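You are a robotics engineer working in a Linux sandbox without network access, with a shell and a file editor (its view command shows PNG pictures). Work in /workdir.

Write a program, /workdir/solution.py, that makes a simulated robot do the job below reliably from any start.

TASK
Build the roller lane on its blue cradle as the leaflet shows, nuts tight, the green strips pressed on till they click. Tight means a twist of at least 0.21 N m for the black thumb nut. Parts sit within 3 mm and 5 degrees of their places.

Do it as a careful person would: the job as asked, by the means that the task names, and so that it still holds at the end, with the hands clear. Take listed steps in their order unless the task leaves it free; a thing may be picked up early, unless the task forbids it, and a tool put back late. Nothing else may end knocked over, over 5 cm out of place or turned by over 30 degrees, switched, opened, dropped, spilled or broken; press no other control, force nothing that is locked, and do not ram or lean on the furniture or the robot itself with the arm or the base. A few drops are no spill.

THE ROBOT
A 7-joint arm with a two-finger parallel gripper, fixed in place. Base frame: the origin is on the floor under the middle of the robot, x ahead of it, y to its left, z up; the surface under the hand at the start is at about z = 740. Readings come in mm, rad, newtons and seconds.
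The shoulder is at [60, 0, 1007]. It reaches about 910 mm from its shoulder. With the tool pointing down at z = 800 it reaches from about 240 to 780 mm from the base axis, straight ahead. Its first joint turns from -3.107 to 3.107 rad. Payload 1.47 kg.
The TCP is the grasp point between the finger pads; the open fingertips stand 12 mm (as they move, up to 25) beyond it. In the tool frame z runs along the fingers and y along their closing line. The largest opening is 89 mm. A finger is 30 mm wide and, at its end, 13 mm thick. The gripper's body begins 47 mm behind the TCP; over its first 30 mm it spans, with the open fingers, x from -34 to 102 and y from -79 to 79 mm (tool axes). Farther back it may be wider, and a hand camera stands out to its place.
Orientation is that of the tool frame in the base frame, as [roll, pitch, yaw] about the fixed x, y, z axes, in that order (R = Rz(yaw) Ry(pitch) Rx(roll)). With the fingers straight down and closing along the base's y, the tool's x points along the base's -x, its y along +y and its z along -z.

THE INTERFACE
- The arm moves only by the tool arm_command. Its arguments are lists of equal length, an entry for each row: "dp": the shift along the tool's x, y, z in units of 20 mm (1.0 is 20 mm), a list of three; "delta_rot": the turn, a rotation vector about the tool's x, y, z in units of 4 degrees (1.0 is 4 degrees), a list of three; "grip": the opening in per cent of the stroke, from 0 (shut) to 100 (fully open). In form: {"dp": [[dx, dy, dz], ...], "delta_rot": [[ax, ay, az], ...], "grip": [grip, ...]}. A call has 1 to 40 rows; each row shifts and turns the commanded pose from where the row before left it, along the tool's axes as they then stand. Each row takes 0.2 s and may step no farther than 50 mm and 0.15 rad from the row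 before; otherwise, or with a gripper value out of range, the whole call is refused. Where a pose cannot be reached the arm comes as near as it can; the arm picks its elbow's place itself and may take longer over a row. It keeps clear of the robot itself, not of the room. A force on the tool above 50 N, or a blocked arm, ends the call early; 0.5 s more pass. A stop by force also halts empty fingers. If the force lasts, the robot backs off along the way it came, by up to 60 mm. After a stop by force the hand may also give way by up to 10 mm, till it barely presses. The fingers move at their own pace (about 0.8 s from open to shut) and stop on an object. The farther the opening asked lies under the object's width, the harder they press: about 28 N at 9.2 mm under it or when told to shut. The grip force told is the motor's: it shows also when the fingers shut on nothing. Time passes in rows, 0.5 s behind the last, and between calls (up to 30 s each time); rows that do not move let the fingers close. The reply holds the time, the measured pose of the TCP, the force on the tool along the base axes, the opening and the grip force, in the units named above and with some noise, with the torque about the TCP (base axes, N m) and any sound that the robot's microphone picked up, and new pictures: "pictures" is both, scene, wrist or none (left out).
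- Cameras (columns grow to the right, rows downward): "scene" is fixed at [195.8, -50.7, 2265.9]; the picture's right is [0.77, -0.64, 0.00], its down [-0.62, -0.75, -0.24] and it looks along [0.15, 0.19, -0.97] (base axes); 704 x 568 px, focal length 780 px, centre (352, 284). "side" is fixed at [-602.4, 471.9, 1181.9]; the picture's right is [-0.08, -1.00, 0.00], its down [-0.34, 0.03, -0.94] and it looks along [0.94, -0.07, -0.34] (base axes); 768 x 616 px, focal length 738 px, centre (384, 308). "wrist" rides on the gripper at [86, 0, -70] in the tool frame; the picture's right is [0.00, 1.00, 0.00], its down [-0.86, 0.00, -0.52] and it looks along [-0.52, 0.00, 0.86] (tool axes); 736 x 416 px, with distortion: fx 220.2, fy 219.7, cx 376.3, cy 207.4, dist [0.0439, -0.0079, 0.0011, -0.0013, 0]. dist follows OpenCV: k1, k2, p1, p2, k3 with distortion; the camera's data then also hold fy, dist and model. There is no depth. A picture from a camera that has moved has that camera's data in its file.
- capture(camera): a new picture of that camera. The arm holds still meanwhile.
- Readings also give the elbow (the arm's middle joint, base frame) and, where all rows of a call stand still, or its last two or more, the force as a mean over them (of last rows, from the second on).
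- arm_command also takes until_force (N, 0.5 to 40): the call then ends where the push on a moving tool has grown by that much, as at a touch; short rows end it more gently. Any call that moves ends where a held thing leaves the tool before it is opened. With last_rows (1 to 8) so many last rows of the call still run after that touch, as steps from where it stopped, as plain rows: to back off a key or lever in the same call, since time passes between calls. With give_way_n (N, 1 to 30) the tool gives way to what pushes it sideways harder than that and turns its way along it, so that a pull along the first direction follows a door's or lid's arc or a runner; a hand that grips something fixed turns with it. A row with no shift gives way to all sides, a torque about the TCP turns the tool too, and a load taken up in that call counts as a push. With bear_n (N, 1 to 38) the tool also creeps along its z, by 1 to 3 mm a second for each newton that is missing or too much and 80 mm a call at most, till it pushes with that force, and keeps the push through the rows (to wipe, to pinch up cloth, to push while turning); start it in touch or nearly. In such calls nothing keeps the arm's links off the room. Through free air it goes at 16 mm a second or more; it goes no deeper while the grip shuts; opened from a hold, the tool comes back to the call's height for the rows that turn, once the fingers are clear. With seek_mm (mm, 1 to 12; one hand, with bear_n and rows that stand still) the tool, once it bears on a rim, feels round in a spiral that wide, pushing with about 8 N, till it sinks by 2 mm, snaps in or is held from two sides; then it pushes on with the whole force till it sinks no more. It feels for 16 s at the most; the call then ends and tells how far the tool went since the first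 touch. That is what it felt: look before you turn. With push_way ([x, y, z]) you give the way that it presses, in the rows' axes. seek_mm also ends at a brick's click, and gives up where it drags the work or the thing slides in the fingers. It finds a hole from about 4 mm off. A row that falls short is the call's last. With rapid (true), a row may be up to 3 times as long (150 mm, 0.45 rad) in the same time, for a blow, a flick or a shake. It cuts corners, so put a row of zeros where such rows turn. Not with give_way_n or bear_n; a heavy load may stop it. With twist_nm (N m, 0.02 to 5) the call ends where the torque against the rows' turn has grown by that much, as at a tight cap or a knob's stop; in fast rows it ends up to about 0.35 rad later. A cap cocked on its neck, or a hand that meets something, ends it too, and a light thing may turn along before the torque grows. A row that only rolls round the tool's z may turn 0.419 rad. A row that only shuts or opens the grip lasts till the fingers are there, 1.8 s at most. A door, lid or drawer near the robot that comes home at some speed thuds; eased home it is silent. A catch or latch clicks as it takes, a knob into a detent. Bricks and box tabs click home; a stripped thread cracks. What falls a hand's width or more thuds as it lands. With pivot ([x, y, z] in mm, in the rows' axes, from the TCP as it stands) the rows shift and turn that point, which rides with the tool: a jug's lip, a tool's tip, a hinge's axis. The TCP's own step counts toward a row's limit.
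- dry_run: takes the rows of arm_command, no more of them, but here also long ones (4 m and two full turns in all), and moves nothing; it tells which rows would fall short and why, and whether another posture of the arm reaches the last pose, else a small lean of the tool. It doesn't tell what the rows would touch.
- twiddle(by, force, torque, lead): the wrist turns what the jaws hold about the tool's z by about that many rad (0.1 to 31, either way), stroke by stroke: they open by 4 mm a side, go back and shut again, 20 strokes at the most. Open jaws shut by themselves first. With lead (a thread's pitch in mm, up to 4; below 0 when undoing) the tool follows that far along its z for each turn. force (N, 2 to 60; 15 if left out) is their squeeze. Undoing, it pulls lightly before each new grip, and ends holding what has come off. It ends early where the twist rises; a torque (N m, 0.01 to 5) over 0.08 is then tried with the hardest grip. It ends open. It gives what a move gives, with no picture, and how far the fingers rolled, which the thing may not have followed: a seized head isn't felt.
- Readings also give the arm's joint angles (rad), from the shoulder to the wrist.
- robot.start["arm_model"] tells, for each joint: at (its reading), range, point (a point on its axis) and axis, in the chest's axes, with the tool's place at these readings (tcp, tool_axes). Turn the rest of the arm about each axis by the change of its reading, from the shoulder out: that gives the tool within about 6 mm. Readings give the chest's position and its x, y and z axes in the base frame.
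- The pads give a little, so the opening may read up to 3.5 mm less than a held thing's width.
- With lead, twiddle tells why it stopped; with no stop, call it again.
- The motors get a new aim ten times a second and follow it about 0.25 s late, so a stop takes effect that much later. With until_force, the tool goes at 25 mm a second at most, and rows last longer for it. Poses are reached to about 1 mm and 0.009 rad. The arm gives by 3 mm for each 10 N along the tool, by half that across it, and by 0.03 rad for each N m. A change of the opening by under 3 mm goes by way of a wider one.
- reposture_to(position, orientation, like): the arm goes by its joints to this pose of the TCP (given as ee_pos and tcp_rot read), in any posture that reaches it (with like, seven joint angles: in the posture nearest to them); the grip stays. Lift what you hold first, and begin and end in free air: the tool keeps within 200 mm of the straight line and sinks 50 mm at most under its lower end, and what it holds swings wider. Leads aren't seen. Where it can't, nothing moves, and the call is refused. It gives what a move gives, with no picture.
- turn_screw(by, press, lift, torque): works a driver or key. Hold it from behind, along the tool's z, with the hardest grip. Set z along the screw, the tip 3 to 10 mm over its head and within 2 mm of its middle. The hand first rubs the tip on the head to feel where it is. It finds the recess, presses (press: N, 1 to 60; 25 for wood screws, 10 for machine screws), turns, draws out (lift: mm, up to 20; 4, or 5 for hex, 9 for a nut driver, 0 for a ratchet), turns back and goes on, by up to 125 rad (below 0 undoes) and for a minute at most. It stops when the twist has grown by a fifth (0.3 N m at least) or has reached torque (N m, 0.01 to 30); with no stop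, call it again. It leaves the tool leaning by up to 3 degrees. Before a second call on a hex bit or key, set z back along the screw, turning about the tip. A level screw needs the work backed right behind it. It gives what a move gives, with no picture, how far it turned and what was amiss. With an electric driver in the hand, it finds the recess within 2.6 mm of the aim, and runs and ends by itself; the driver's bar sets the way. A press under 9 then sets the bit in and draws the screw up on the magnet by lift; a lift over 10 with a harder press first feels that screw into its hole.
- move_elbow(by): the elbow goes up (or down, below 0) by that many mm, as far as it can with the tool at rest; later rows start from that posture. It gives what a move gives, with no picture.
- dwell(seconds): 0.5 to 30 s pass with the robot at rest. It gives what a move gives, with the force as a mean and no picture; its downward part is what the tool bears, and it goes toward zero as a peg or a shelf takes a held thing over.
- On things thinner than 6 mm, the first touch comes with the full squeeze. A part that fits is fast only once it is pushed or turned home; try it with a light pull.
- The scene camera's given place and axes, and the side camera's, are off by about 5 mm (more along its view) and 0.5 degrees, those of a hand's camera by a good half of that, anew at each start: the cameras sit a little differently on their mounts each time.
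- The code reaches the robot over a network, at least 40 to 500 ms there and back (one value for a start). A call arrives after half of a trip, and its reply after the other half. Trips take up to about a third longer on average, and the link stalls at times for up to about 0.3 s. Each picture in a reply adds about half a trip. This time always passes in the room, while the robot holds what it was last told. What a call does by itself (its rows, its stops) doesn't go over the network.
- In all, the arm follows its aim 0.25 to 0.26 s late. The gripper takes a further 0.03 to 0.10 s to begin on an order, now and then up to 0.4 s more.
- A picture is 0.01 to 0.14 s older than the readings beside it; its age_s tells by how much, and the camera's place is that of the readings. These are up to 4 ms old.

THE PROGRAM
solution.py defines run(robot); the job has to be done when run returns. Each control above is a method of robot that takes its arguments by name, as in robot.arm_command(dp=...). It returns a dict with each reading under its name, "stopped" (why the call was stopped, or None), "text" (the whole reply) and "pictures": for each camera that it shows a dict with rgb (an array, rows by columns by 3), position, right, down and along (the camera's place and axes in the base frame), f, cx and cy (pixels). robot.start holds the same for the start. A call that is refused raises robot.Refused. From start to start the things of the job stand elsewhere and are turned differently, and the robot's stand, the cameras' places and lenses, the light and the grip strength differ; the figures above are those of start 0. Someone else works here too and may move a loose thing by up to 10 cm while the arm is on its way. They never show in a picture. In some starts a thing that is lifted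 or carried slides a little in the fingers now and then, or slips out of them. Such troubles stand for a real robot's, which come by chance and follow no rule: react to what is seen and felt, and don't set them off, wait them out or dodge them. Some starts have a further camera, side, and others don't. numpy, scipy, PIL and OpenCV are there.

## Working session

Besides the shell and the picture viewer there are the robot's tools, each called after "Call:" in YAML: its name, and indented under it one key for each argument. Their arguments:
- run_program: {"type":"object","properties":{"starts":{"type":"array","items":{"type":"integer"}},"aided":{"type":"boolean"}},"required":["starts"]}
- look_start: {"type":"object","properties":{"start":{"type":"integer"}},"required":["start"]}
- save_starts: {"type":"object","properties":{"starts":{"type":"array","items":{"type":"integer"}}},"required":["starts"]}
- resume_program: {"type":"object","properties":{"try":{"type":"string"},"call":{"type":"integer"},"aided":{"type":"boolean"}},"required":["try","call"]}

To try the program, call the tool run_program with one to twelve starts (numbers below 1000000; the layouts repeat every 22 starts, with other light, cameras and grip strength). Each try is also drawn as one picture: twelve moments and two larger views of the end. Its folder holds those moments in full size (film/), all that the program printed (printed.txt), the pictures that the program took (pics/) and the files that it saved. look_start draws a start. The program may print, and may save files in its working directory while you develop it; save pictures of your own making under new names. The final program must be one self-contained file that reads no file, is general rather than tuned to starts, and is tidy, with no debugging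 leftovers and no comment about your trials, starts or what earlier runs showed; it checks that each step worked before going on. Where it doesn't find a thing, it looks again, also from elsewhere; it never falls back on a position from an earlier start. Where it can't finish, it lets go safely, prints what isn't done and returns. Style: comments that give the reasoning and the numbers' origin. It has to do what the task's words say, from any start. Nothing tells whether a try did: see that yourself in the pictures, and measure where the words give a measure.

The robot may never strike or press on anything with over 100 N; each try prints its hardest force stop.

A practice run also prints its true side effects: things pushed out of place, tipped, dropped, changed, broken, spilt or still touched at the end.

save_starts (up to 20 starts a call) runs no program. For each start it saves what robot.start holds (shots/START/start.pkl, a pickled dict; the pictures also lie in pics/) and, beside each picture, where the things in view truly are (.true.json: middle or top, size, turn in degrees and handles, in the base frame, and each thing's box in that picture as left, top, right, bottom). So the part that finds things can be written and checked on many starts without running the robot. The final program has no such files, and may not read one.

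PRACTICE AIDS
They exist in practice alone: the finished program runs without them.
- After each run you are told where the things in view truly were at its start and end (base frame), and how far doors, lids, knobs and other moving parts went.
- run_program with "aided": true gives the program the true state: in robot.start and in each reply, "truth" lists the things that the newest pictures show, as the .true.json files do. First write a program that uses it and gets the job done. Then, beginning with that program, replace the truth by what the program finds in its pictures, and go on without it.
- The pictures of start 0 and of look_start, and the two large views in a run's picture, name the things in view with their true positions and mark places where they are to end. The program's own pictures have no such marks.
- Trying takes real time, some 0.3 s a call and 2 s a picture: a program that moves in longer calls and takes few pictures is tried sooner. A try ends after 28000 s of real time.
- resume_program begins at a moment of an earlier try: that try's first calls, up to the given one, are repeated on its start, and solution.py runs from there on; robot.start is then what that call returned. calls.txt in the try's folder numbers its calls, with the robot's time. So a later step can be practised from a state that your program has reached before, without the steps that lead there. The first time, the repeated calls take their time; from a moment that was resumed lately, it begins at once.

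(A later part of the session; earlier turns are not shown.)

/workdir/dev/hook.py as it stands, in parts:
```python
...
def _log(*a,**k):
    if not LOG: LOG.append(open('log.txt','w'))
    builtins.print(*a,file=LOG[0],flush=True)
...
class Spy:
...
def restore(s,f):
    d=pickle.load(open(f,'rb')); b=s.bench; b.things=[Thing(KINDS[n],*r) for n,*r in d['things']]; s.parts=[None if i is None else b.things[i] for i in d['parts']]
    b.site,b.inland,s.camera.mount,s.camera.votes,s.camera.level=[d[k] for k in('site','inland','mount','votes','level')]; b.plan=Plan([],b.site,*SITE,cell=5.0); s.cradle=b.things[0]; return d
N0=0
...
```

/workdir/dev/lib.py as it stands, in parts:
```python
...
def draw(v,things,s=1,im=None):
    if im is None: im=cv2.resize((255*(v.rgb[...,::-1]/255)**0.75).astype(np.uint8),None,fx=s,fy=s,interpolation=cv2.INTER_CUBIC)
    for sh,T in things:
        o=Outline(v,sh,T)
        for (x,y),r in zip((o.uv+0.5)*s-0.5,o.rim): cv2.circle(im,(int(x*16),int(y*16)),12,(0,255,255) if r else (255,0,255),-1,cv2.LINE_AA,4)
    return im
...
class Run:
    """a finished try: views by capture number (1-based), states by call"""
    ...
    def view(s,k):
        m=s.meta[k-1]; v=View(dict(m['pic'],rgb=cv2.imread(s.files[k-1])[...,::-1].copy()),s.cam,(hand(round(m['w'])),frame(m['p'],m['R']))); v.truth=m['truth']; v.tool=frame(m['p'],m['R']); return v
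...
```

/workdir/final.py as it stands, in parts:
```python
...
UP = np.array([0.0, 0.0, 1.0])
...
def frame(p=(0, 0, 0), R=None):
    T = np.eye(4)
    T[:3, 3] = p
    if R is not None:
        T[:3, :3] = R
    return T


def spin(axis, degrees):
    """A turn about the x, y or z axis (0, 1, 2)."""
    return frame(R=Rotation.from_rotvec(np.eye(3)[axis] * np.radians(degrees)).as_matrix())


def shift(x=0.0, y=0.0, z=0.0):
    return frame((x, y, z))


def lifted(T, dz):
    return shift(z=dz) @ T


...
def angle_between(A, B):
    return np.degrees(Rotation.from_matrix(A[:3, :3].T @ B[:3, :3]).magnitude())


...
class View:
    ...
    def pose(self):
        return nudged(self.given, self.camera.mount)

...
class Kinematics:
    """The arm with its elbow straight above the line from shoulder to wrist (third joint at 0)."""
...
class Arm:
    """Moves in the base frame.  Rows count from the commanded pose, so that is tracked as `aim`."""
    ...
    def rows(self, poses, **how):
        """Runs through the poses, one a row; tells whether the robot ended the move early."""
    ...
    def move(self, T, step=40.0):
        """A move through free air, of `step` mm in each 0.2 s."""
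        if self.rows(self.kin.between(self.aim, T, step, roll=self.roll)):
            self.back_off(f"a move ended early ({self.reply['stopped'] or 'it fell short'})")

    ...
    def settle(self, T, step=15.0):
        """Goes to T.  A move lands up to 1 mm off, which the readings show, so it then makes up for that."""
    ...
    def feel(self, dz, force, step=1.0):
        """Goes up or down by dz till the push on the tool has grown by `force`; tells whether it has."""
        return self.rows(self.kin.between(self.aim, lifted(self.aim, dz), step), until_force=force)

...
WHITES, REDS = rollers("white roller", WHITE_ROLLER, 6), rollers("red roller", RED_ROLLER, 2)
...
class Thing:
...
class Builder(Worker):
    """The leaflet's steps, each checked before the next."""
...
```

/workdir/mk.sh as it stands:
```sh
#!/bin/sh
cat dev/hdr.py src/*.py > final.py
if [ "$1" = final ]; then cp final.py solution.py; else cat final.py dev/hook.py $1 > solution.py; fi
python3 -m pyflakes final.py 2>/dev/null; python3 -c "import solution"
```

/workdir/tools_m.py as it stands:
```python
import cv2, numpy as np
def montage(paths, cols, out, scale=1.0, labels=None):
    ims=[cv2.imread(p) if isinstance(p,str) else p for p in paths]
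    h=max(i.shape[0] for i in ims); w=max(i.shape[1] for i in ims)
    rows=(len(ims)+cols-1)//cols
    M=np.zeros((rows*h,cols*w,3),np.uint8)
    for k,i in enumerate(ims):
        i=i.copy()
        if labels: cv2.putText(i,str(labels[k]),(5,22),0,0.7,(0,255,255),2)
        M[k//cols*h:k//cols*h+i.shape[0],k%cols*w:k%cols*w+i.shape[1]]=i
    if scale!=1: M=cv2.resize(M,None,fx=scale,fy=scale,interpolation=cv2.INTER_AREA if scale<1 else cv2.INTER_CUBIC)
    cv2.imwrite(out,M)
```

```bash
cd /workdir; cat src/30_sight.py; cat dev/hdr.py dev/scen.py
```

```text
# ---------------------------------------------------------------- sight

# The bench's log(R/G) and log(B/G) under a light in which white and grey things have none.
BENCH_TINT = np.array([0.28, -0.39])
# The mix of R, G and B in which a coloured thing's outline is sharpest against wood, shade and grey.
CONTRAST = {"blue": (-1, 0, 1), "green": (-1, 1, 0), "red": (1, -1, 0), "yellow": (0, 1, -1)}


class Camera:
    """What is learnt about a camera: how it really sits on its mount, and how it tints the bench."""

    def __init__(self):
        self.mount, self.level = np.zeros(6), 100.0
        self.votes = np.zeros((40, 50))

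    def learn_tint(self, a, b, level):
        """The commonest brown that is not in deep shade is the bench's."""
        lit = (level > 45) & (a - b > 0.45)           # white gets to 0.35 under a warm cast; the bench has over 0.5
        self.votes += np.histogram2d(a[lit], b[lit], self.votes.shape, ((0.1, 0.7), (-0.85, -0.1)))[0]

    @property
    def tint(self):
        if self.votes.sum() < 3000:
            return BENCH_TINT
        i, j = np.unravel_index(cv2.GaussianBlur(self.votes, (0, 0), 2).argmax(), self.votes.shape)
        return np.array([0.1 + (i + 0.5) * 0.015, -0.85 + (j + 0.5) * 0.015])


class View:
    """A picture with its camera's place, and with a map (0 to 255) for each colour of the kit."""

    def __init__(self, picture, camera, hand=None):
        self.camera, self.rgb = camera, picture["rgb"]
        axes = np.array([picture["right"], picture["down"], picture["along"]]).T
        self.given = frame(picture["position"], Rotation.from_matrix(axes).as_matrix())
        self.focal = np.array([picture["f"], picture.get("fy", picture["f"])])
        self.centre, self.dist = np.array([picture["cx"], picture["cy"]]), picture.get("dist", np.zeros(5))
        self.open = np.full(self.rgb.shape[:2], 255, np.uint8)
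        if hand is not None:
            self._blank(*hand)
        self.maps = self._colours()

    @property
    def pose(self):
        return nudged(self.given, self.camera.mount)

    def _blank(self, shape, T):
        """Leaves out the pixels that show the hand."""
        for corners in shape.corners[:-2]:
            uv = self.project(apply(T, corners), widest=6)
            cv2.fillConvexPoly(self.open, cv2.convexHull(uv[uv[:, 0] > -999].astype(np.int32)), 0)
        self.open[374:] = 0                           # the gripper's body fills the rows from here down
        self.open = cv2.erode(self.open, np.ones((5, 5)))

    def _colours(self):
        # Ratios of the channels hold in light and shade alike; the 5 tames the grain in dark places.
        rgb = cv2.GaussianBlur(self.rgb.astype(np.float32), (0, 0), 0.6) + 5
        a, b, level = np.log(rgb[..., 0] / rgb[..., 1]), np.log(rgb[..., 2] / rgb[..., 1]), rgb.mean(2)
        if self.given[2, 3] > BENCH + 250:            # from nearer, the tray may outvote the bench
            self.camera.learn_tint(a, b, level)
        cast = self.camera.tint - BENCH_TINT
        a, b = a - cast[0], b - cast[1]
        bench = (np.abs(a - BENCH_TINT[0]) < 0.06) & (np.abs(b - BENCH_TINT[1]) < 0.08)
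        if bench.sum() > 5000:
            self.camera.level = np.median(level[bench])
        light = np.log(level / self.camera.level)
        # Each ramp spans the gap between two clusters of these ratios in pictures of the kit.
        green = ramp(a, -0.1, -0.3) * ramp(b, 0.0, -0.12)
        red = ramp(a, 0.55, 0.8) * ramp(a + 1.3 * b, -0.15, 0.1)
        # In shade, yellow and brass differ from the olive floor only by being purer and redder.
        lit = ramp(light, -0.6, -0.3)
        yellow = ramp(b, -0.25, -0.45) * ramp(a + 0.12 * b, 0.1, 0.02) * ramp(a, -0.2, -0.1) * lit
        yellow = np.maximum(yellow, ramp(b, -1.25, -1.5) * ramp(a + 0.12 * b, 0.2, 0.1) * ramp(a, -0.2, -0.1))
        brass = ramp(b, -0.75, -1.05) * ramp(a + 0.12 * b, -0.02, 0.05) * np.maximum(lit, ramp(a, 0.3, 0.42)) * (1 - red)
        brass = cv2.morphologyEx(brass, cv2.MORPH_CLOSE, np.ones((9, 9)))            # over its white highlight
        grey = ramp(np.abs(a - b), 0.38, 0.2) * (1 - green)
        wood = ramp(a - b, 0.22, 0.4) * ramp(a, 0.04, 0.1) * ramp(light, -1.5, -1.0) * (1 - red) * (1 - yellow)
        maps = dict(blue=ramp(b - a, 0.2, 0.45) * ramp(b, 0.05, 0.2), green=green, red=red, yellow=yellow,
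                    brass=brass, pale=grey * ramp(light, -0.8, -0.4), wood=wood,
                    dark=np.maximum(grey * ramp(light, 0.5, 0.2), ramp(light, -1.1, -1.5)),
                    tan=wood * ramp(a + 0.72 * b, -0.02, -0.09))
        return {name: (255 * m).astype(np.uint8) for name, m in maps.items()}

    def project(self, points, widest=4.0):
        """Pixel places of points; -9999 for those behind the camera or beyond the lens model's field."""
        Y = apply(inv(self.pose), points)
        depth = np.maximum(Y[..., 2], 1.0)
        x, y = Y[..., 0] / depth, Y[..., 1] / depth
        r = x * x + y * y
        k1, k2, p1, p2 = self.dist[:4]
        g = 1 + k1 * r + k2 * r * r
        uv = np.stack([x * g + 2 * p1 * x * y + p2 * (r + 2 * x * x),
                       y * g + p1 * (r + 2 * y * y) + 2 * p2 * x * y], -1) * self.focal + self.centre
        uv[(r > widest) | (Y[..., 2] < 5)] = -9999
        return uv

    def sharpness(self, point):
        """How well the view shows the place: the more for being near, nothing if it is out of the picture."""
        uv = self.project(point + 30 * np.vstack([np.eye(3), -np.eye(3)]))
        return self.sample(self.open, uv[None]).mean() / np.linalg.norm(point - self.pose[:3, 3])

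    @staticmethod
    def sample(image, uv, how=cv2.INTER_LINEAR):
        return cv2.remap(image, uv.astype(np.float32), None, how)


class Plan:
    """The views laid on top of each other on level planes, over a rectangle of the frame `site`.

    On the plane through a thing all views agree about its outline, whatever their slant."""

    def __init__(self, views, site, xs, ys, cell=3.0):
        self.views, self.site, self.cell = views, site, cell
        self.xy = np.stack(np.meshgrid(np.arange(*xs, cell), np.arange(*ys, cell)), -1)

    def layer(self, height, *colours):
        """The mean of these colours' maps (0 to 1) at that height over the bench; 0 where no view shows it."""
        points = apply(self.site, np.dstack([self.xy, np.full(self.xy.shape[:2], height)]))
        sums, total = 0.0, 1e-9
        for view in self.views:
            uv, ray = view.project(points), view.pose[:3, 3] - points
            # Steep, near views count most: they are sharpest and have least in the way.
            weight = (view.sample(view.open, uv) > 250) * (200 * ray[..., 2] / (ray * ray).sum(2)) ** 4
            sums = sums + weight * np.array([view.sample(view.maps[c], uv) for c in colours])
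            total = total + weight
        return (sums / total / 255).astype(np.float32)

    def footprint(self, shape, T, painted=False):
        """The cells under the thing, or under its painted solids only."""
        mask = np.zeros(self.xy.shape[:2], np.uint8)
        for corners in itertools.compress(shape.corners, shape.painted | (not painted)):
            uv = (apply(inv(self.site) @ T, corners)[:, :2] - self.xy[0, 0]) / self.cell
            cv2.fillConvexPoly(mask, cv2.convexHull((uv * 16).astype(np.int32)), 1, shift=4)
        return mask

    def candidates(self, shape, rest, height, span, count, taken=(), on_wood=True):
        """Likely poses of a thing that lies as in `rest`, turned by up to `span` degrees.

        They are ranked by its colour inside the outline times bare wood round about: that passes
        over the leaflet's drawings and the parts on the next bench."""
        coats = shape.coats if rest[2, 2] < 0.9 else [shape]            # upright, the first coat covers the second
        *insides, wood = self.layer(height, *(coat.colour for coat in coats), "wood")
        around = (1 - np.max(insides, 0)) * (wood if on_wood else 1)
        for other, T in taken:
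            insides[0][self.footprint(other, T, painted=True) > 0] = 0
        half = self.cell * (int((np.linalg.norm(shape.hull, axis=1).max() + 15) / self.cell) + 1)
        stencil = Plan([], np.eye(4), (-half, half + 1), (-half, half + 1), self.cell)

        def mean(image, mask):
            return np.abs(cv2.filter2D(image, -1, np.float32(mask / mask.sum()), borderType=cv2.BORDER_CONSTANT))

        best, turn = np.zeros(wood.shape), np.zeros(wood.shape)
        for yaw in range(0, span, 3 if shape.radius > 100 else 9):       # steps that move its ends by 4 mm
            masks = [stencil.footprint(coat, spin(2, yaw) @ rest, painted=True) for coat in coats]
            away = cv2.distanceTransform(1 - np.max(masks, 0), cv2.DIST_L2, 3) * self.cell
            # Two colours side by side are seldom chance, so they need not be as clear as one.
            score = np.min(list(map(mean, insides, masks)), 0) ** (1 / len(coats)) * mean(around, (away > 3) & (away < 13))
            best, turn = np.maximum(best, score), np.where(score > best, yaw, turn)
        found, peaks = [], np.argwhere((best >= cv2.dilate(best, np.ones((7, 7)))) & (best > 0.2))
        for i, j in sorted(peaks, key=lambda ij: -best[tuple(ij)]):
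            T = self.site @ shift(*self.xy[i, j]) @ spin(2, turn[i, j]) @ rest
            if len(found) < count and not self.overlaps(shape, T, [other for _, other in found]):
                found.append((best[i, j], T))
        return found

    def overlaps(self, shape, T, poses):
        """Whether the thing at T covers so much of itself at one of the poses that it must be the same one."""
        own = self.footprint(shape, T)
        return any((own & self.footprint(shape, other)).sum() > 0.35 * own.sum() for other in poses)


class Outline:
    """The edge points of a shape at pose T that a view shows, with their outward normals in the picture."""

    def __init__(self, view, shape, T, others=()):
        self.view, self.shape = view, shape
        eye = view.pose[:3, 3]
        own, tangent, out, rim = shape.seen_edges(apply(inv(T), eye))
        X = apply(T, own)
        uv = view.project(X)
        slope = np.stack([view.project(X + 0.1 * e) - uv for e in np.eye(3)], -1) / 0.1
        along = np.einsum("nij,nj->ni", slope, tangent @ T[:3, :3].T)
        normal = unit(along[:, ::-1] * (1, -1))
        pull = np.einsum("ni,nij->nj", normal, slope)       # pixels along the normal for each mm of shift
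        sign = np.where((pull * (out @ T[:3, :3].T)).sum(1) < 0, -1.0, 1.0)[:, None]
        normal, pull = normal * sign, pull * sign
        # An outline in front of more of the same thing does not show in its colour.
        rim[rim] = ~shape.hides(apply(inv(T), eye), apply(inv(T), X + 2.5 * unit(pull) + 60 * unit(X - eye))[rim]) \
            if len(shape.boxes) > 1 else True
        keep = view.sample(view.open, uv[None])[0] > 250 if len(uv) else np.zeros(0, bool)
        for other, B in others:
            if keep.any() and hinders(other, B, eye, shape, T):
                keep[keep] = ~other.hides(apply(inv(B), eye), apply(inv(B), X[keep]), 0.5)
        self.share = (keep & rim).sum() / max(rim.sum(), 1)
        self.scale = view.focal[0] / np.median(np.linalg.norm(X - eye, axis=1))        # pixels for each mm
        # Two edges that run side by side within 2.6 pixels blur into one, which is neither's place.
        crowded = np.zeros(len(uv), bool)
        i, j = np.flatnonzero(keep)[cKDTree(uv[keep]).query_pairs(6, output_type="ndarray")].T
        apart = np.linalg.norm(np.cross(own[i] - own[j], tangent[i]), axis=1)
        pair = (np.abs(((uv[i] - uv[j]) * normal[i]).sum(1)) < 2.6) & (apart > 1.2) \
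            & (np.abs((normal[i] * normal[j]).sum(1)) > 0.9)
        crowded[i[pair]] = crowded[j[pair]] = True
        self.uv, self.normal, self.rim, self.lone = uv[keep], normal[keep], rim[keep], ~crowded[keep]
        self.X, self.pull = X[keep], pull[keep]

    def effect(self, T):
        """How far each point moves along its normal with a shift and a turn of the frame T."""
        pull = self.pull @ T[:3, :3]
        return np.c_[pull, np.cross(apply(inv(T), self.X), pull)]

    def _across(self, image, steps, how=cv2.INTER_LINEAR):
        return self.view.sample(image, self.uv[:, None] + self.normal[:, None] * steps[:, None], how).astype(float)

    def colour_step(self, reach):
        """Where, within `reach` pixels, the thing's colour ends; and how clearly (0 to 1)."""
        side = int(2 * np.clip(2.5 * self.scale, 2, 6))
        steps = np.arange(-int(2 * reach) - side, int(2 * reach) + side + 1) / 2
        total = np.cumsum(self._across(self.view.maps[self.shape.colour], steps), 1) / 255 / side
        drop = 2 * total[:, side:-side] - total[:, :-2 * side] - total[:, 2 * side:]
        steps = steps[side:-side] + 0.25
        k = (drop * np.exp(-0.3 * (steps / reach) ** 2)).argmax(1)
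        clear = drop[np.arange(len(k)), k] * self.rim * (self._across(self.view.open, steps[::2]).min(1) > 250)
        return steps[k], np.clip(clear, 0, 1)

    def filled(self):
        """Which points of the outline have the thing's colour 3 to 7 mm inside them."""
        return self.rim & (self._across(self.view.maps[self.shape.colour], -self.scale * np.arange(3, 8)).max(1) > 128)

    def sharp_edge(self, reach):
        """Where, within `reach` pixels, the picture changes fastest; and how clearly (0 to 1)."""
        steps = np.arange(-reach - 1, reach + 1.01, 0.25)
        profile, use = self._across(self.view.rgb, steps, cv2.INTER_CUBIC), self.lone
        if self.shape.colour in CONTRAST:
            profile, use = (profile @ CONTRAST[self.shape.colour])[..., None], use & self.rim
        change = gaussian_filter1d(np.linalg.norm(profile[:, 4:] - profile[:, :-4], axis=2), 1.0, axis=1)
        steps, rows = steps[2:-2], np.arange(len(change))
        peak = (change[:, 1:-1] >= change[:, :-2]) & (change[:, 1:-1] >= change[:, 2:])
        k = (peak * change[:, 1:-1] * np.exp(-0.5 * (steps[1:-1] / reach) ** 2)).argmax(1) + 1
        a, b, c = change[rows, k - 1], change[rows, k], change[rows, k + 1]
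        between = np.clip(0.5 * (a - c) / np.minimum(a - 2 * b + c, -1e-6), -1, 1) * 0.25
        return steps[k] + between, ramp(b, 6, 40) * use * peak[rows, k - 1]


def hinders(other, B, eye, shape, T):
    """Whether the ball round the other thing reaches into the cone from the eye to this one."""
    a, b = apply(B, other.middle) - eye, apply(T, shape.middle) - eye
    widths = np.arcsin(np.minimum([other.radius / np.linalg.norm(a), shape.radius / np.linalg.norm(b)], 1))
    return np.arccos(np.clip(unit(a) @ unit(b), -1, 1)) < widths.sum()


def fit(shape, T, views, doubt, about=np.eye(4), others=(), reach=10.0, calibrate=False):
    """The pose near T at which the shape's edges lie on those in the views.

    `doubt` tells how far T may be off, in mm along and degrees about the axes of T @ about.  Edges
    are sought by colour within `reach` mm, then finely.  With `calibrate`, the camera's place on
    its mount is fitted too."""
    spread = np.r_[doubt[:3], np.radians(doubt[3:])]
    moved, camera = np.zeros(6), views[0].camera
    if calibrate:                                     # the task gives about 3 mm and 0.3 degrees
        spread, moved = np.r_[spread, [3] * 3, [0.005] * 3], np.r_[moved, camera.mount]
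    coarse = [r for r in (reach, reach, reach / 2, reach / 4) if r > 2]
    for stage, span in enumerate(coarse + [2.5, 1.5, 1.5]):
        rows = []
        for view, coat in itertools.product(views, shape.coats if stage < len(coarse) else [shape]):
            outline = Outline(view, coat, T, others)
            if outline.rim.sum() >= 8:
                pixels = max(span * outline.scale, 2.0) if stage < len(coarse) else span
                offset, weight = outline.colour_step(pixels) if stage < len(coarse) else outline.sharp_edge(pixels)
                effect = np.c_[outline.effect(T @ about), -outline.effect(view.pose)][:, :len(spread)]
                rows.append(np.c_[effect, offset, weight, np.full(len(offset), pixels)])
        if not rows:
            break
        rows = np.vstack(rows)
        J, (offset, weight, pixels) = rows[:, :-3], rows[:, -3:].T
        d = np.zeros(len(spread))
        for tolerance in (1.0, 0.7, 0.5, 0.35, 0.25, 0.25, 0.25):          # stray edges count less and less
            w = weight / (1 + ((offset - J @ d) / (tolerance * pixels)) ** 2) ** 2 / (0.5 * pixels) ** 2
            d = np.linalg.solve(J.T @ (J * w[:, None]) + np.diag(spread ** -2),
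                                J.T @ (w * offset) - moved / spread ** 2)
        T, moved = nudged(T @ about, d[:6]) @ inv(about), moved + d
        if calibrate:
            camera.mount = moved[6:]
    return T


def slid(shape, T, views):
    """T moved lengthwise, by up to 120 mm, till the shape covers most of its colour.  Its long edges cannot tell that."""
    steps, size = np.arange(-120, 121, 2.0), np.ptp(shape.corners[0][:, 0])
    xs = np.arange(-120 - size / 2, 121 + size / 2, 2.0)
    line, votes = apply(T, shape.corners[0].mean(0) + xs[:, None] * (1, 0, 0)), np.zeros(len(xs))
    for view in views:
        uv = view.project(line)[None]
        votes += ((view.sample(view.maps[shape.colour], uv) / 255 - 0.5) * (view.sample(view.open, uv) > 250))[0]
    cover = np.convolve(votes, np.ones(len(xs) - len(steps) + 1), "valid")
    return T @ shift(steps[np.argmax(cover - 0.02 * np.abs(steps))])


def match(shape, T, views, others=()):
    """The part of the shape's outline that the views bear out, and the most of it that one of them shows.

    Any shadow may pass for a nut's black head, so its stem has to be there too unless it is hidden
    beneath.  With two colours to go by, an edge counts even where the head merges with a shadow."""
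    coats = shape.coats if T[2, 2] < 0.9 else [shape]
    hits, total, share = np.zeros(len(coats)), np.full(len(coats), 1e-6), 0.0
    for view, (k, coat) in itertools.product(views, enumerate(coats)):
        outline = Outline(view, coat, T, others)
        if outline.rim.sum() >= 8:
            near = max(1.6, 1.5 * outline.scale)
            offset, clear = outline.colour_step(2 * near)
            good = (clear > 0.3) & (np.abs(offset) < near)
            if len(coats) > 1:
                offset, clear = outline.sharp_edge(near)
                good |= (clear > 0.3) & (np.abs(offset) < 0.7 * near) & outline.filled()
            hits[k] += good.sum() * outline.scale ** 2
            total[k] += outline.rim.sum() * outline.scale ** 2
            share = max(share, outline.share)
    return np.prod(hits / total) ** (1 / len(coats)), share


def seam_depths(T, views):
    """How much darker than their sides two lines on a lying strip are: 6 and 16 mm from its lower edge at T."""
    zs = np.arange(2, 20.1, 0.5)
    points = apply(T, np.stack(np.broadcast_arrays(np.arange(-150, 151, 2.0)[:, None], 5, zs), -1))
    tone, total = np.zeros(len(zs)), 1e-9
    for view in views:
        uv = view.project(points)
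        weight = (view.sample(view.open & view.maps["green"], uv).min(1) > 128) * np.ptp(uv, axis=1).sum(1) ** 3
        tone, total = tone + weight @ np.log(view.sample(view.rgb[..., 1], uv) + 10.0), total + weight.sum()
    dip = ((tone[:-8] + tone[8:]) / 2 - tone[4:-4]) / total
    return [dip[np.abs(zs[4:-4] - z) <= 1.5].max() for z in (6, 16)]


def slide_in_fingers(shape, T, pads, view):
    """How a held thing, thought to be at T, has slid between the pads: a motion in the frame `pads`.

    The hand shades it and it hangs over things of its own colour, so this goes by edges alone: of
    all slides along the pads and turns between them, it takes the one that meets the most edge."""
    outline = Outline(view, shape, T)
    tone = cv2.GaussianBlur(np.log(view.rgb.astype(np.float32) + 20), (0, 0), 0.8)
    slopes = [cv2.Sobel(tone, -1, 1 - k, k, scale=1 / 8) * (view.open[..., None] > 250) for k in (0, 1)]
    points, normal = apply(inv(pads), outline.X[outline.lone]), outline.normal[outline.lone]
    shifts = np.array(list(itertools.product(np.arange(-4, 4.1, 0.5), [0], np.arange(-2, 12.1, 0.5))))
    best = (0.0, np.eye(4))
    for pitch in range(-20, 21) if len(points) else ():
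        uv = view.project(apply(pads, apply(spin(1, pitch), points) + shifts[:, None]))
        across = sum(view.sample(slopes[k], uv) * normal[:, k, None] for k in (0, 1))
        edge = np.tanh(np.linalg.norm(across, axis=2) / 0.15).mean(1)
        # One picture cannot tell a slide down from one away from the camera; weight makes it slide down.
        edge -= 0.04 * np.abs(shifts[:, 0]) + 0.004 * np.abs(shifts[:, 2]) + 0.01 * abs(pitch)
        best = max(best, (edge.max(), frame(shifts[edge.argmax()]) @ spin(1, pitch)), key=lambda b: b[0])
    return best[1]
import collections
import contextlib
import dataclasses
import functools
import itertools

import cv2
import numpy as np
from numpy.linalg import inv
from scipy.ndimage import gaussian_filter1d
from scipy.spatial import cKDTree
from scipy.spatial.transform import Rotation



def stage(b,thing,goals,tag):
    """puts the thing into an awkward place, forgets it, and lets the program recover it"""
    bench=b.bench; kind=thing.kind; say('######## STAGE',tag)
    try:
        goal=b.pick(thing,goals)
        if goal is None: return builtins.print(tag,'cannot stage')
        b.carry(goal,20); b.arm.move(goal@b.grip); b.let_go()
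    except Trouble as e:
        b.empty_hand(); return builtins.print(tag,'staging failed',str(e)[:50])
    known=list(bench.things); t0=SPY.t; notes=[]
    bench.things.remove(thing); b.search(thing.middle)
    for n in range(6):
        try:
            b.empty_hand()
            if bench.missing(kind): b.search()
            c=[t for t in bench.loose(kind) if t not in known]
            if not c: raise Trouble('not found')
            t=c[0]; notes.append(rel(t.pose))
            dump(b,0)
            b.put_by(t)
            V=b.look_closely(t); t.pose,a=bench.measure(t,V)
            if a<0.35: b.lose(t,'is not where it was put')
            if kind is NUTS and t.pose[2,2]<0.9: raise Trouble('still lying')
            return builtins.print(tag,'OK',f'{SPY.t-t0:.0f}s',notes)
        except (Trouble,SPY.Refused) as e:
            say('TROUBLE',e); notes.append(str(e)[:40])
    builtins.print(tag,'FAILED',notes)
def run(robot):
    global SPY,B
    SPY=Spy(robot); b=B=Builder(SPY); bench=b.bench
    try:
        b.survey(); rng=np.random.default_rng(int(abs(b.cradle.pose[:2,3].sum())*100))
        for sc in SCEN: sc(b,bench,rng)
    except Exception: traceback.print_exc(file=sys.stdout)
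def near(b,kind): return min((t for t in b.bench.loose(kind) if kind is not WHITES or t.middle[2]<753),key=lambda t:abs(np.linalg.norm(t.middle[:2])-500))
def wall(b,bench,rng):
    tray=[t for t in bench.things if t.kind is TRAYS][0]
    G=[tray.pose@shift(x,s*y,40)@spin(2,a) for y in (106,38) for s in (1,-1) for x in (0,30,-30) for a in (0,180)]
    th=near(b,WHITES); G=[g for g in G if bench.room(WHITE_ROLLER,lifted(g,-19),th)>0.5]
    stage(b,th,G,'wall')
def topple(kind,rest,h,where=None):
    def f(b,bench,rng):
        th=near(b,kind)
        S=[shift(z=h)@T@spin(2,a)@rest for T in ([b.cradle.pose@shift(*where)] if where else bench.free_spots(th,np.eye(4),b.cradle.pose,b.kin.shoulder)[:6]) for a in rng.permutation(12)*30]
        stage(b,th,S,f'{kind.name} {where}')
    return f
```

```bash
cd /workdir; export OMP_NUM_THREADS=1 OPENBLAS_NUM_THREADS=1; cat > tmp/v1.py <<'E'
exec(open('dev/lib.py').read())
r=Run('027_start241')
ims=[]
for k in (111,167,189,187):
    v=r.view(k); im=draw(v,[],2)
    ims.append(im[200:760,380:1130] if k!=187 else im[100:660,380:1130])
cv2.imwrite('t.png',np.vstack([np.hstack(ims[:2]),np.hstack(ims[2:])]))
E
python3 tmp/v1.py
```

```text
(no output)
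```

View /workdir/t.png

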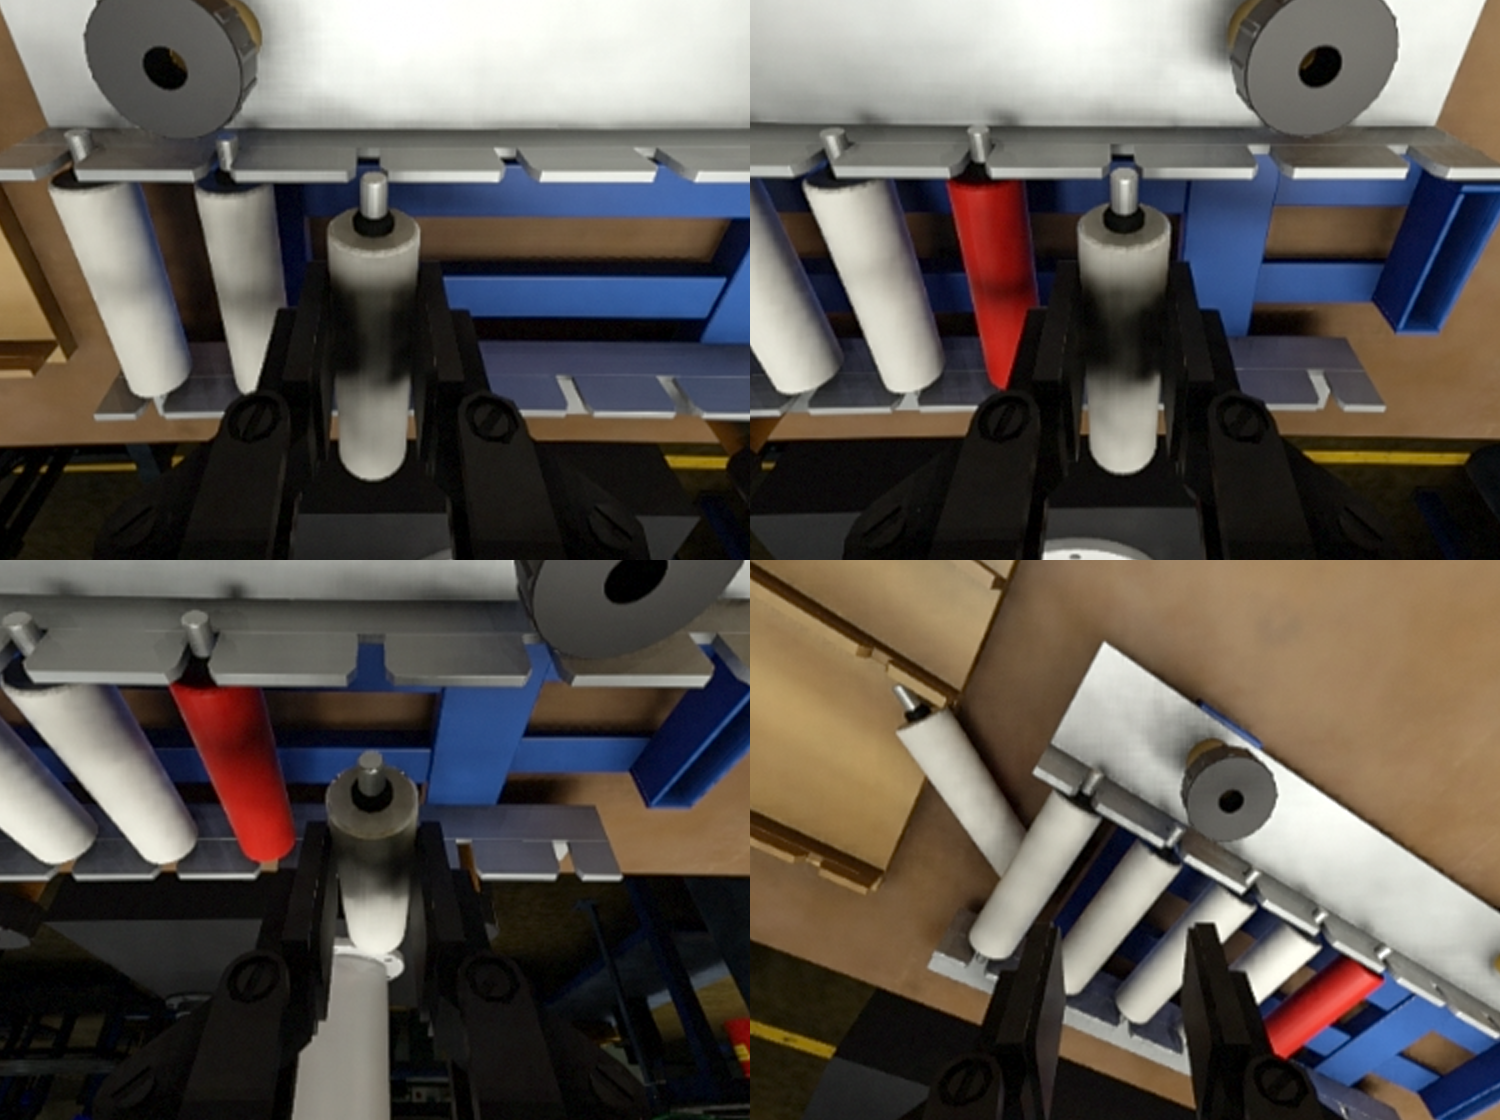

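```bash
cd /workdir; cat res.sh; cat dev/ed.py; ls runs/027_start241/*.pkl | tr '\n' ' '; grep -E "#(58[6-9]|59[0-9]|61[0-6]) " runs/027_start241/moves.txt | cut -c1-170; sed -n '583,590p' runs/027_start241/calls.txt | cut -c1-150
```

```text
#!/bin/sh
# res.sh TRY CALL NSTEPS [python lines run before going on]
cat > tmp/x.py <<F

class Done(Exception): pass
def run(robot):
    global SPY,B,N0
    SPY=Spy(robot); N0=$2
    b=B=Builder(SPY); d=restore(b,'/workdir/runs/$1/state_$2.pkl'); arm=b.arm; bench=b.bench
    b.kin=arm.kin=Kinematics(dict(robot.start,arm_model=d['model'],**{'chest position':[0,0,1006.9]})) if 'arm_model' not in robot.start else b.kin
    pickle.dump(dict(mount=b.camera.mount,votes=b.camera.votes),open('cal.pkl','wb'))
    arm.repose()
    def stop(s,step):
        if step>=d['step']+$3: raise Done
    before(Builder,'install',stop)
    try:
        ${4:-pass}
        b.build()
    except Done: builtins.print('done')
    except Exception: traceback.print_exc(file=sys.stdout)
F
./mk.sh tmp/x.py
def sub(p,a,b,n=1):
    p='/workdir/src/'+p if '/' not in p else p
    s=open(p).read(); assert s.count(a)>=1,(p,a)
    if n==1: assert s.count(a)==1,(p,a,s.count(a))
    open(p,'w').write(s.replace(a,b))
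runs/027_start241/cal.pkl runs/027_start241/meta.pkl runs/027_start241/state_127.pkl runs/027_start241/state_168.pkl runs/027_start241/state_245.pkl runs/027_start241/state_28.pkl runs/027_start241/state_319.pkl runs/027_start241/state_388.pkl runs/027_start241/state_458.pkl runs/027_start241/state_499.pkl runs/027_start241/state_532.pkl runs/027_start241/state_565.pkl runs/027_start241/state_651.pkl runs/027_start241/state_68.pkl runs/027_start241/state_694.pkl runs/027_start241/state_727.pkl runs/027_start241/state_784.pkl runs/027_start241/state_820.pkl runs/027_start241/state_849.pkl runs/027_start241/state_926.pkl runs/027_start241/state_969.pkl 1057.3 #586 capture 111
1058.8 #587 arm_ n=1  p=[399.9, 88.0, 821.7] F=[0.4, 0.1, -0.6] M=[-0.02, 0.01, 0.03] w=21.6 q3=-0.16 q7=0.31 
1059.6 #588 arm_ n=1  p=[401.3, 87.1, 821.7] F=[-0.2, -0.2, 0.2] M=[-0.02, -0.01, 0.02] w=21.6 q3=-0.17 q7=0.30 
1063.8 #589 arm_ n=39 {'until_force': 5} p=[401.4, 87.7, 807.8] F=[0.1, 1.5, 0.3] M=[0.04, -0.03, -0.02] w=21.6 q3=-0.17 q7=0.30 ['stopped in row 18: the force on the too
1065.0 #590 arm_ n=3  p=[402.2, 86.7, 822.4] F=[-0.6, -1.0, -0.6] M=[0.01, 0.0, 0.02] w=21.6 q3=-0.16 q7=0.30 
1065.8 #591 arm_ n=1  p=[400.6, 88.3, 821.7] F=[-0.3, 0.5, 0.0] M=[-0.01, 0.03, 0.02] w=21.6 q3=-0.16 q7=0.31 
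1066.6 #592 arm_ n=1  p=[400.5, 86.7, 821.4] F=[-0.4, -0.4, 0.3] M=[0.0, 0.0, -0.01] w=21.6 q3=-0.16 q7=0.30 
1067.4 #593 arm_ n=1  p=[400.6, 86.6, 821.4] F=[-0.2, -0.4, -0.7] M=[-0.01, 0.0, -0.01] w=21.6 q3=-0.16 q7=0.30 
1068.2 #594 arm_ n=1  p=[400.6, 86.7, 821.4] F=[-0.1, 0.2, -0.6] M=[-0.01, -0.04, 0.03] w=21.6 q3=-0.16 q7=0.30 
1072.7 #595 arm_ n=39 {'until_force': 5} p=[400.5, 88.3, 805.6] F=[-0.7, 0.5, 0.0] M=[0.01, -0.02, -0.08] w=21.6 q3=-0.16 q7=0.30 ['stopped in row 19: the force on the to
1073.9 #596 arm_ n=3  p=[401.3, 87.4, 823.2] F=[0.3, -0.4, 0.4] M=[0.0, -0.02, 0.0] w=21.6 q3=-0.16 q7=0.30 
1074.8 #597 arm_ n=1  p=[403.0, 87.5, 822.6] F=[-0.3, 0.7, -1.2] M=[0.01, -0.01, -0.03] w=21.6 q3=-0.16 q7=0.30 
1075.6 #598 arm_ n=1  p=[401.1, 87.3, 822.4] F=[-0.1, -0.2, 0.3] M=[0.0, -0.03, 0.02] w=21.6 q3=-0.16 q7=0.30 
1076.4 #599 arm_ n=1  p=[401.3, 87.3, 822.4] F=[0.2, 0.7, -1.2] M=[0.01, 0.02, -0.02] w=21.6 q3=-0.16 q7=0.30 
1097.7 #610 arm_ n=3  p=[402.4, 87.1, 821.9] F=[-0.3, -0.3, 0.1] M=[0.01, -0.01, 0.01] w=21.6 q3=-0.15 q7=0.30 
1098.5 #611 arm_ n=1  p=[401.1, 87.3, 822.1] F=[0.1, 0.1, -0.9] M=[0.01, 0.04, 0.04] w=21.6 q3=-0.15 q7=0.30 
1099.3 #612 arm_ n=1  p=[399.6, 86.8, 822.1] F=[-0.2, -1.0, -0.7] M=[-0.02, 0.0, 0.0] w=21.6 q3=-0.15 q7=0.30 
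1100.1 #613 arm_ n=1  p=[399.9, 86.8, 822.3] F=[0.0, 0.2, -1.0] M=[0.0, 0.0, 0.0] w=21.6 q3=-0.15 q7=0.30 
1100.9 #614 arm_ n=1  p=[399.2, 87.9, 822.0] F=[0.1, 0.0, 0.4] M=[-0.03, 0.02, 0.0] w=21.6 q3=-0.15 q7=0.30 
1105.8 #615 arm_ n=39 {'until_force': 5} p=[399.6, 88.4, 803.6] F=[-0.1, 0.2, -1.5] M=[-0.02, 0.01, -0.02] w=21.6 q3=-0.15 q7=0.30 ['stopped in row 21: the force on the t
1107.2 #616 arm_ n=4  p=[399.8, 88.0, 822.5] F=[0.9, 1.0, -1.1] M=[0.02, -0.01, 0.0] w=21.6 q3=-0.14 q7=0.30 
583 1051.1 s arm_command
584 1054.9 s arm_command
585 1057.3 s arm_command
586 1057.4 s capture
587 1058.8 s arm_command
588 1059.6 s arm_command
589 1063.8 s arm_command
590 1065.0 s arm_command
```

```bash
cd /workdir; cat > tmp/x.py <<'F'

def run(robot):
    global SPY,B,N0
    SPY=Spy(robot); N0=586
    b=B=Builder(SPY); d=restore(b,'/workdir/runs/027_start241/state_565.pkl'); arm=b.arm; bench=b.bench
    if 'arm_model' not in robot.start: b.kin=arm.kin=Kinematics(dict(robot.start,arm_model=d['model'],**{'chest position':[0,0,1006.9]}))
    P=bench.site@shift(-58.4,-4.4,65.4)@spin(2,-89.8)
    b.held=th=Thing(WHITES,P); b.grip=inv(P)@arm.pose; b.width=22; arm.opening=0
    seat=min((b.seat(8)@spin(2,a) for a in (0,180)),key=lambda T:angle_between(T,P))
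    def rep(tag):
        T=arm.pose@inv(b.grip); D=inv(seat)@T; r=arm.reply
        F=np.array(r['contact_force']); M=np.array(r['torque'])+np.cross((arm.pose[:3,3]-T[:3,3])/1000,F)
        _log(tag,f"x{D[0,3]:.1f} y{D[1,3]:.1f} h{D[2,3]:.1f} F",F@seat[:3,:3],'My %.2f'%(M@seat[:3,1]),r.get('mean force'),r['stopped'],round(SPY.t,1))
    def bear(way,force=5,still=2,**k):
        arm.rows([arm.aim]*still+([frame(way)@arm.aim] if way is not None else [])+[frame(way if way is not None else (0,0,0))@arm.aim]*2,bear_n=force,**k)
        arm.aim=arm.pose
        return M_()
    def M_():
        T=arm.pose@inv(b.grip); r=arm.reply
        return (np.array(r['torque'])+np.cross((arm.pose[:3,3]-T[:3,3])/1000,r['contact_force']))@seat[:3,1]
    try:
        for off in (0,-2,4,6,-6,10,2):
            _log('--- off',off)
            arm.settle(lifted(seat@shift(off,0),30)@b.grip,6)
            Arm.feel(arm,-38,5); rep('touch')
            pw=dict(push_way=(-UP@arm.aim[:3,:3]).tolist())
            m=bear(None,4,1,**pw); rep('bear')
            for i in range(12):
                D=inv(seat)@arm.pose@inv(b.grip)
                if D[2,3]<4: break
                m=bear(np.sign(m)*1.0*seat[:3,0],4,0,**pw); rep(' slide')
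            arm.move(lifted(arm.aim,30-(inv(seat)@arm.pose@inv(b.grip))[2,3]),6)
    except Exception: traceback.print_exc(file=sys.stdout)
F
./mk.sh tmp/x.py
```

```text
(no output)
```

Call:
resume_program:
  try: "027_start241"
  call: 586
  aided: true

```text
start 241: the program ran to its end; ended at 1184 s after 131 calls; force stops 0; side effects: lane roller is still touched; picture: runs/028_start241/film.png
truly, at the start (base frame, mm): blue lane cradle middle [390.0, -7.0, 757.0], turned -90.0 degrees; slotted rail middle [541.0, 30.0, 757.0], turned -90.0 degrees; slotted rail middle [619.0, 30.0, 757.0], turned -90.0 degrees; white roller middle [530.0, 478.0, 751.0], turned -120.0 degrees; white roller middle [354.0, 434.0, 758.0], turned -79.0 degrees; white roller middle [527.0, 256.0, 762.0], turned 0.0 degrees; white roller middle [620.0, 262.0, 751.0], turned -82.0 degrees; red brake roller middle [304.0, 445.0, 751.0], turned 88.0 degrees; white roller middle [306.0, 225.0, 751.0], turned 125.0 degrees; white roller middle [527.0, 394.0, 762.0], turned 0.0 degrees; red brake roller middle [442.0, 202.0, 751.0], turned -9.0 degrees; yellow end stop middle [581.0, -203.0, 782.0], turned -73.0 degrees; green guide strip middle [465.0, -347.0, 751.0], turned 1.0 degrees; green guide strip middle [420.0, -483.0, 751.0], turned 20.0 degrees; black thumb nut middle [341.0, -205.0, 762.0], turned 90.0 degrees; black thumb nut middle [463.0, -255.0, 762.0], turned 176.0 degrees
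truly, at the end (base frame, mm): blue lane cradle middle [390.0, -8.0, 757.0], turned -90.0 degrees; slotted rail middle [461.0, 29.0, 773.0], turned -90.0 degrees; slotted rail middle [318.0, 30.0, 773.0], turned 90.0 degrees; white roller middle [530.0, 478.0, 751.0], turned -120.0 degrees; white roller middle [397.0, 87.0, 811.0], turned -180.0 degrees; white roller middle [388.0, 169.0, 777.0], turned -1.0 degrees; white roller middle [620.0, 262.0, 751.0], turned -82.0 degrees; red brake roller middle [304.0, 445.0, 751.0], turned 88.0 degrees; white roller middle [444.0, -306.0, 751.0], turned 0.0 degrees; white roller middle [388.0, 129.0, 777.0], turned -1.0 degrees; red brake roller middle [587.0, -300.0, 751.0], turned 1.0 degrees; yellow end stop middle [581.0, -203.0, 782.0], turned -73.0 degrees; green guide strip middle [465.0, -347.0, 751.0], turned 1.0 degrees; green guide strip middle [420.0, -483.0, 751.0], turned 20.0 degrees; black thumb nut middle [310.0, 129.0, 781.0], turned 102.0 degrees; black thumb nut middle [468.0, 130.0, 782.0], turned -75.0 degrees
```

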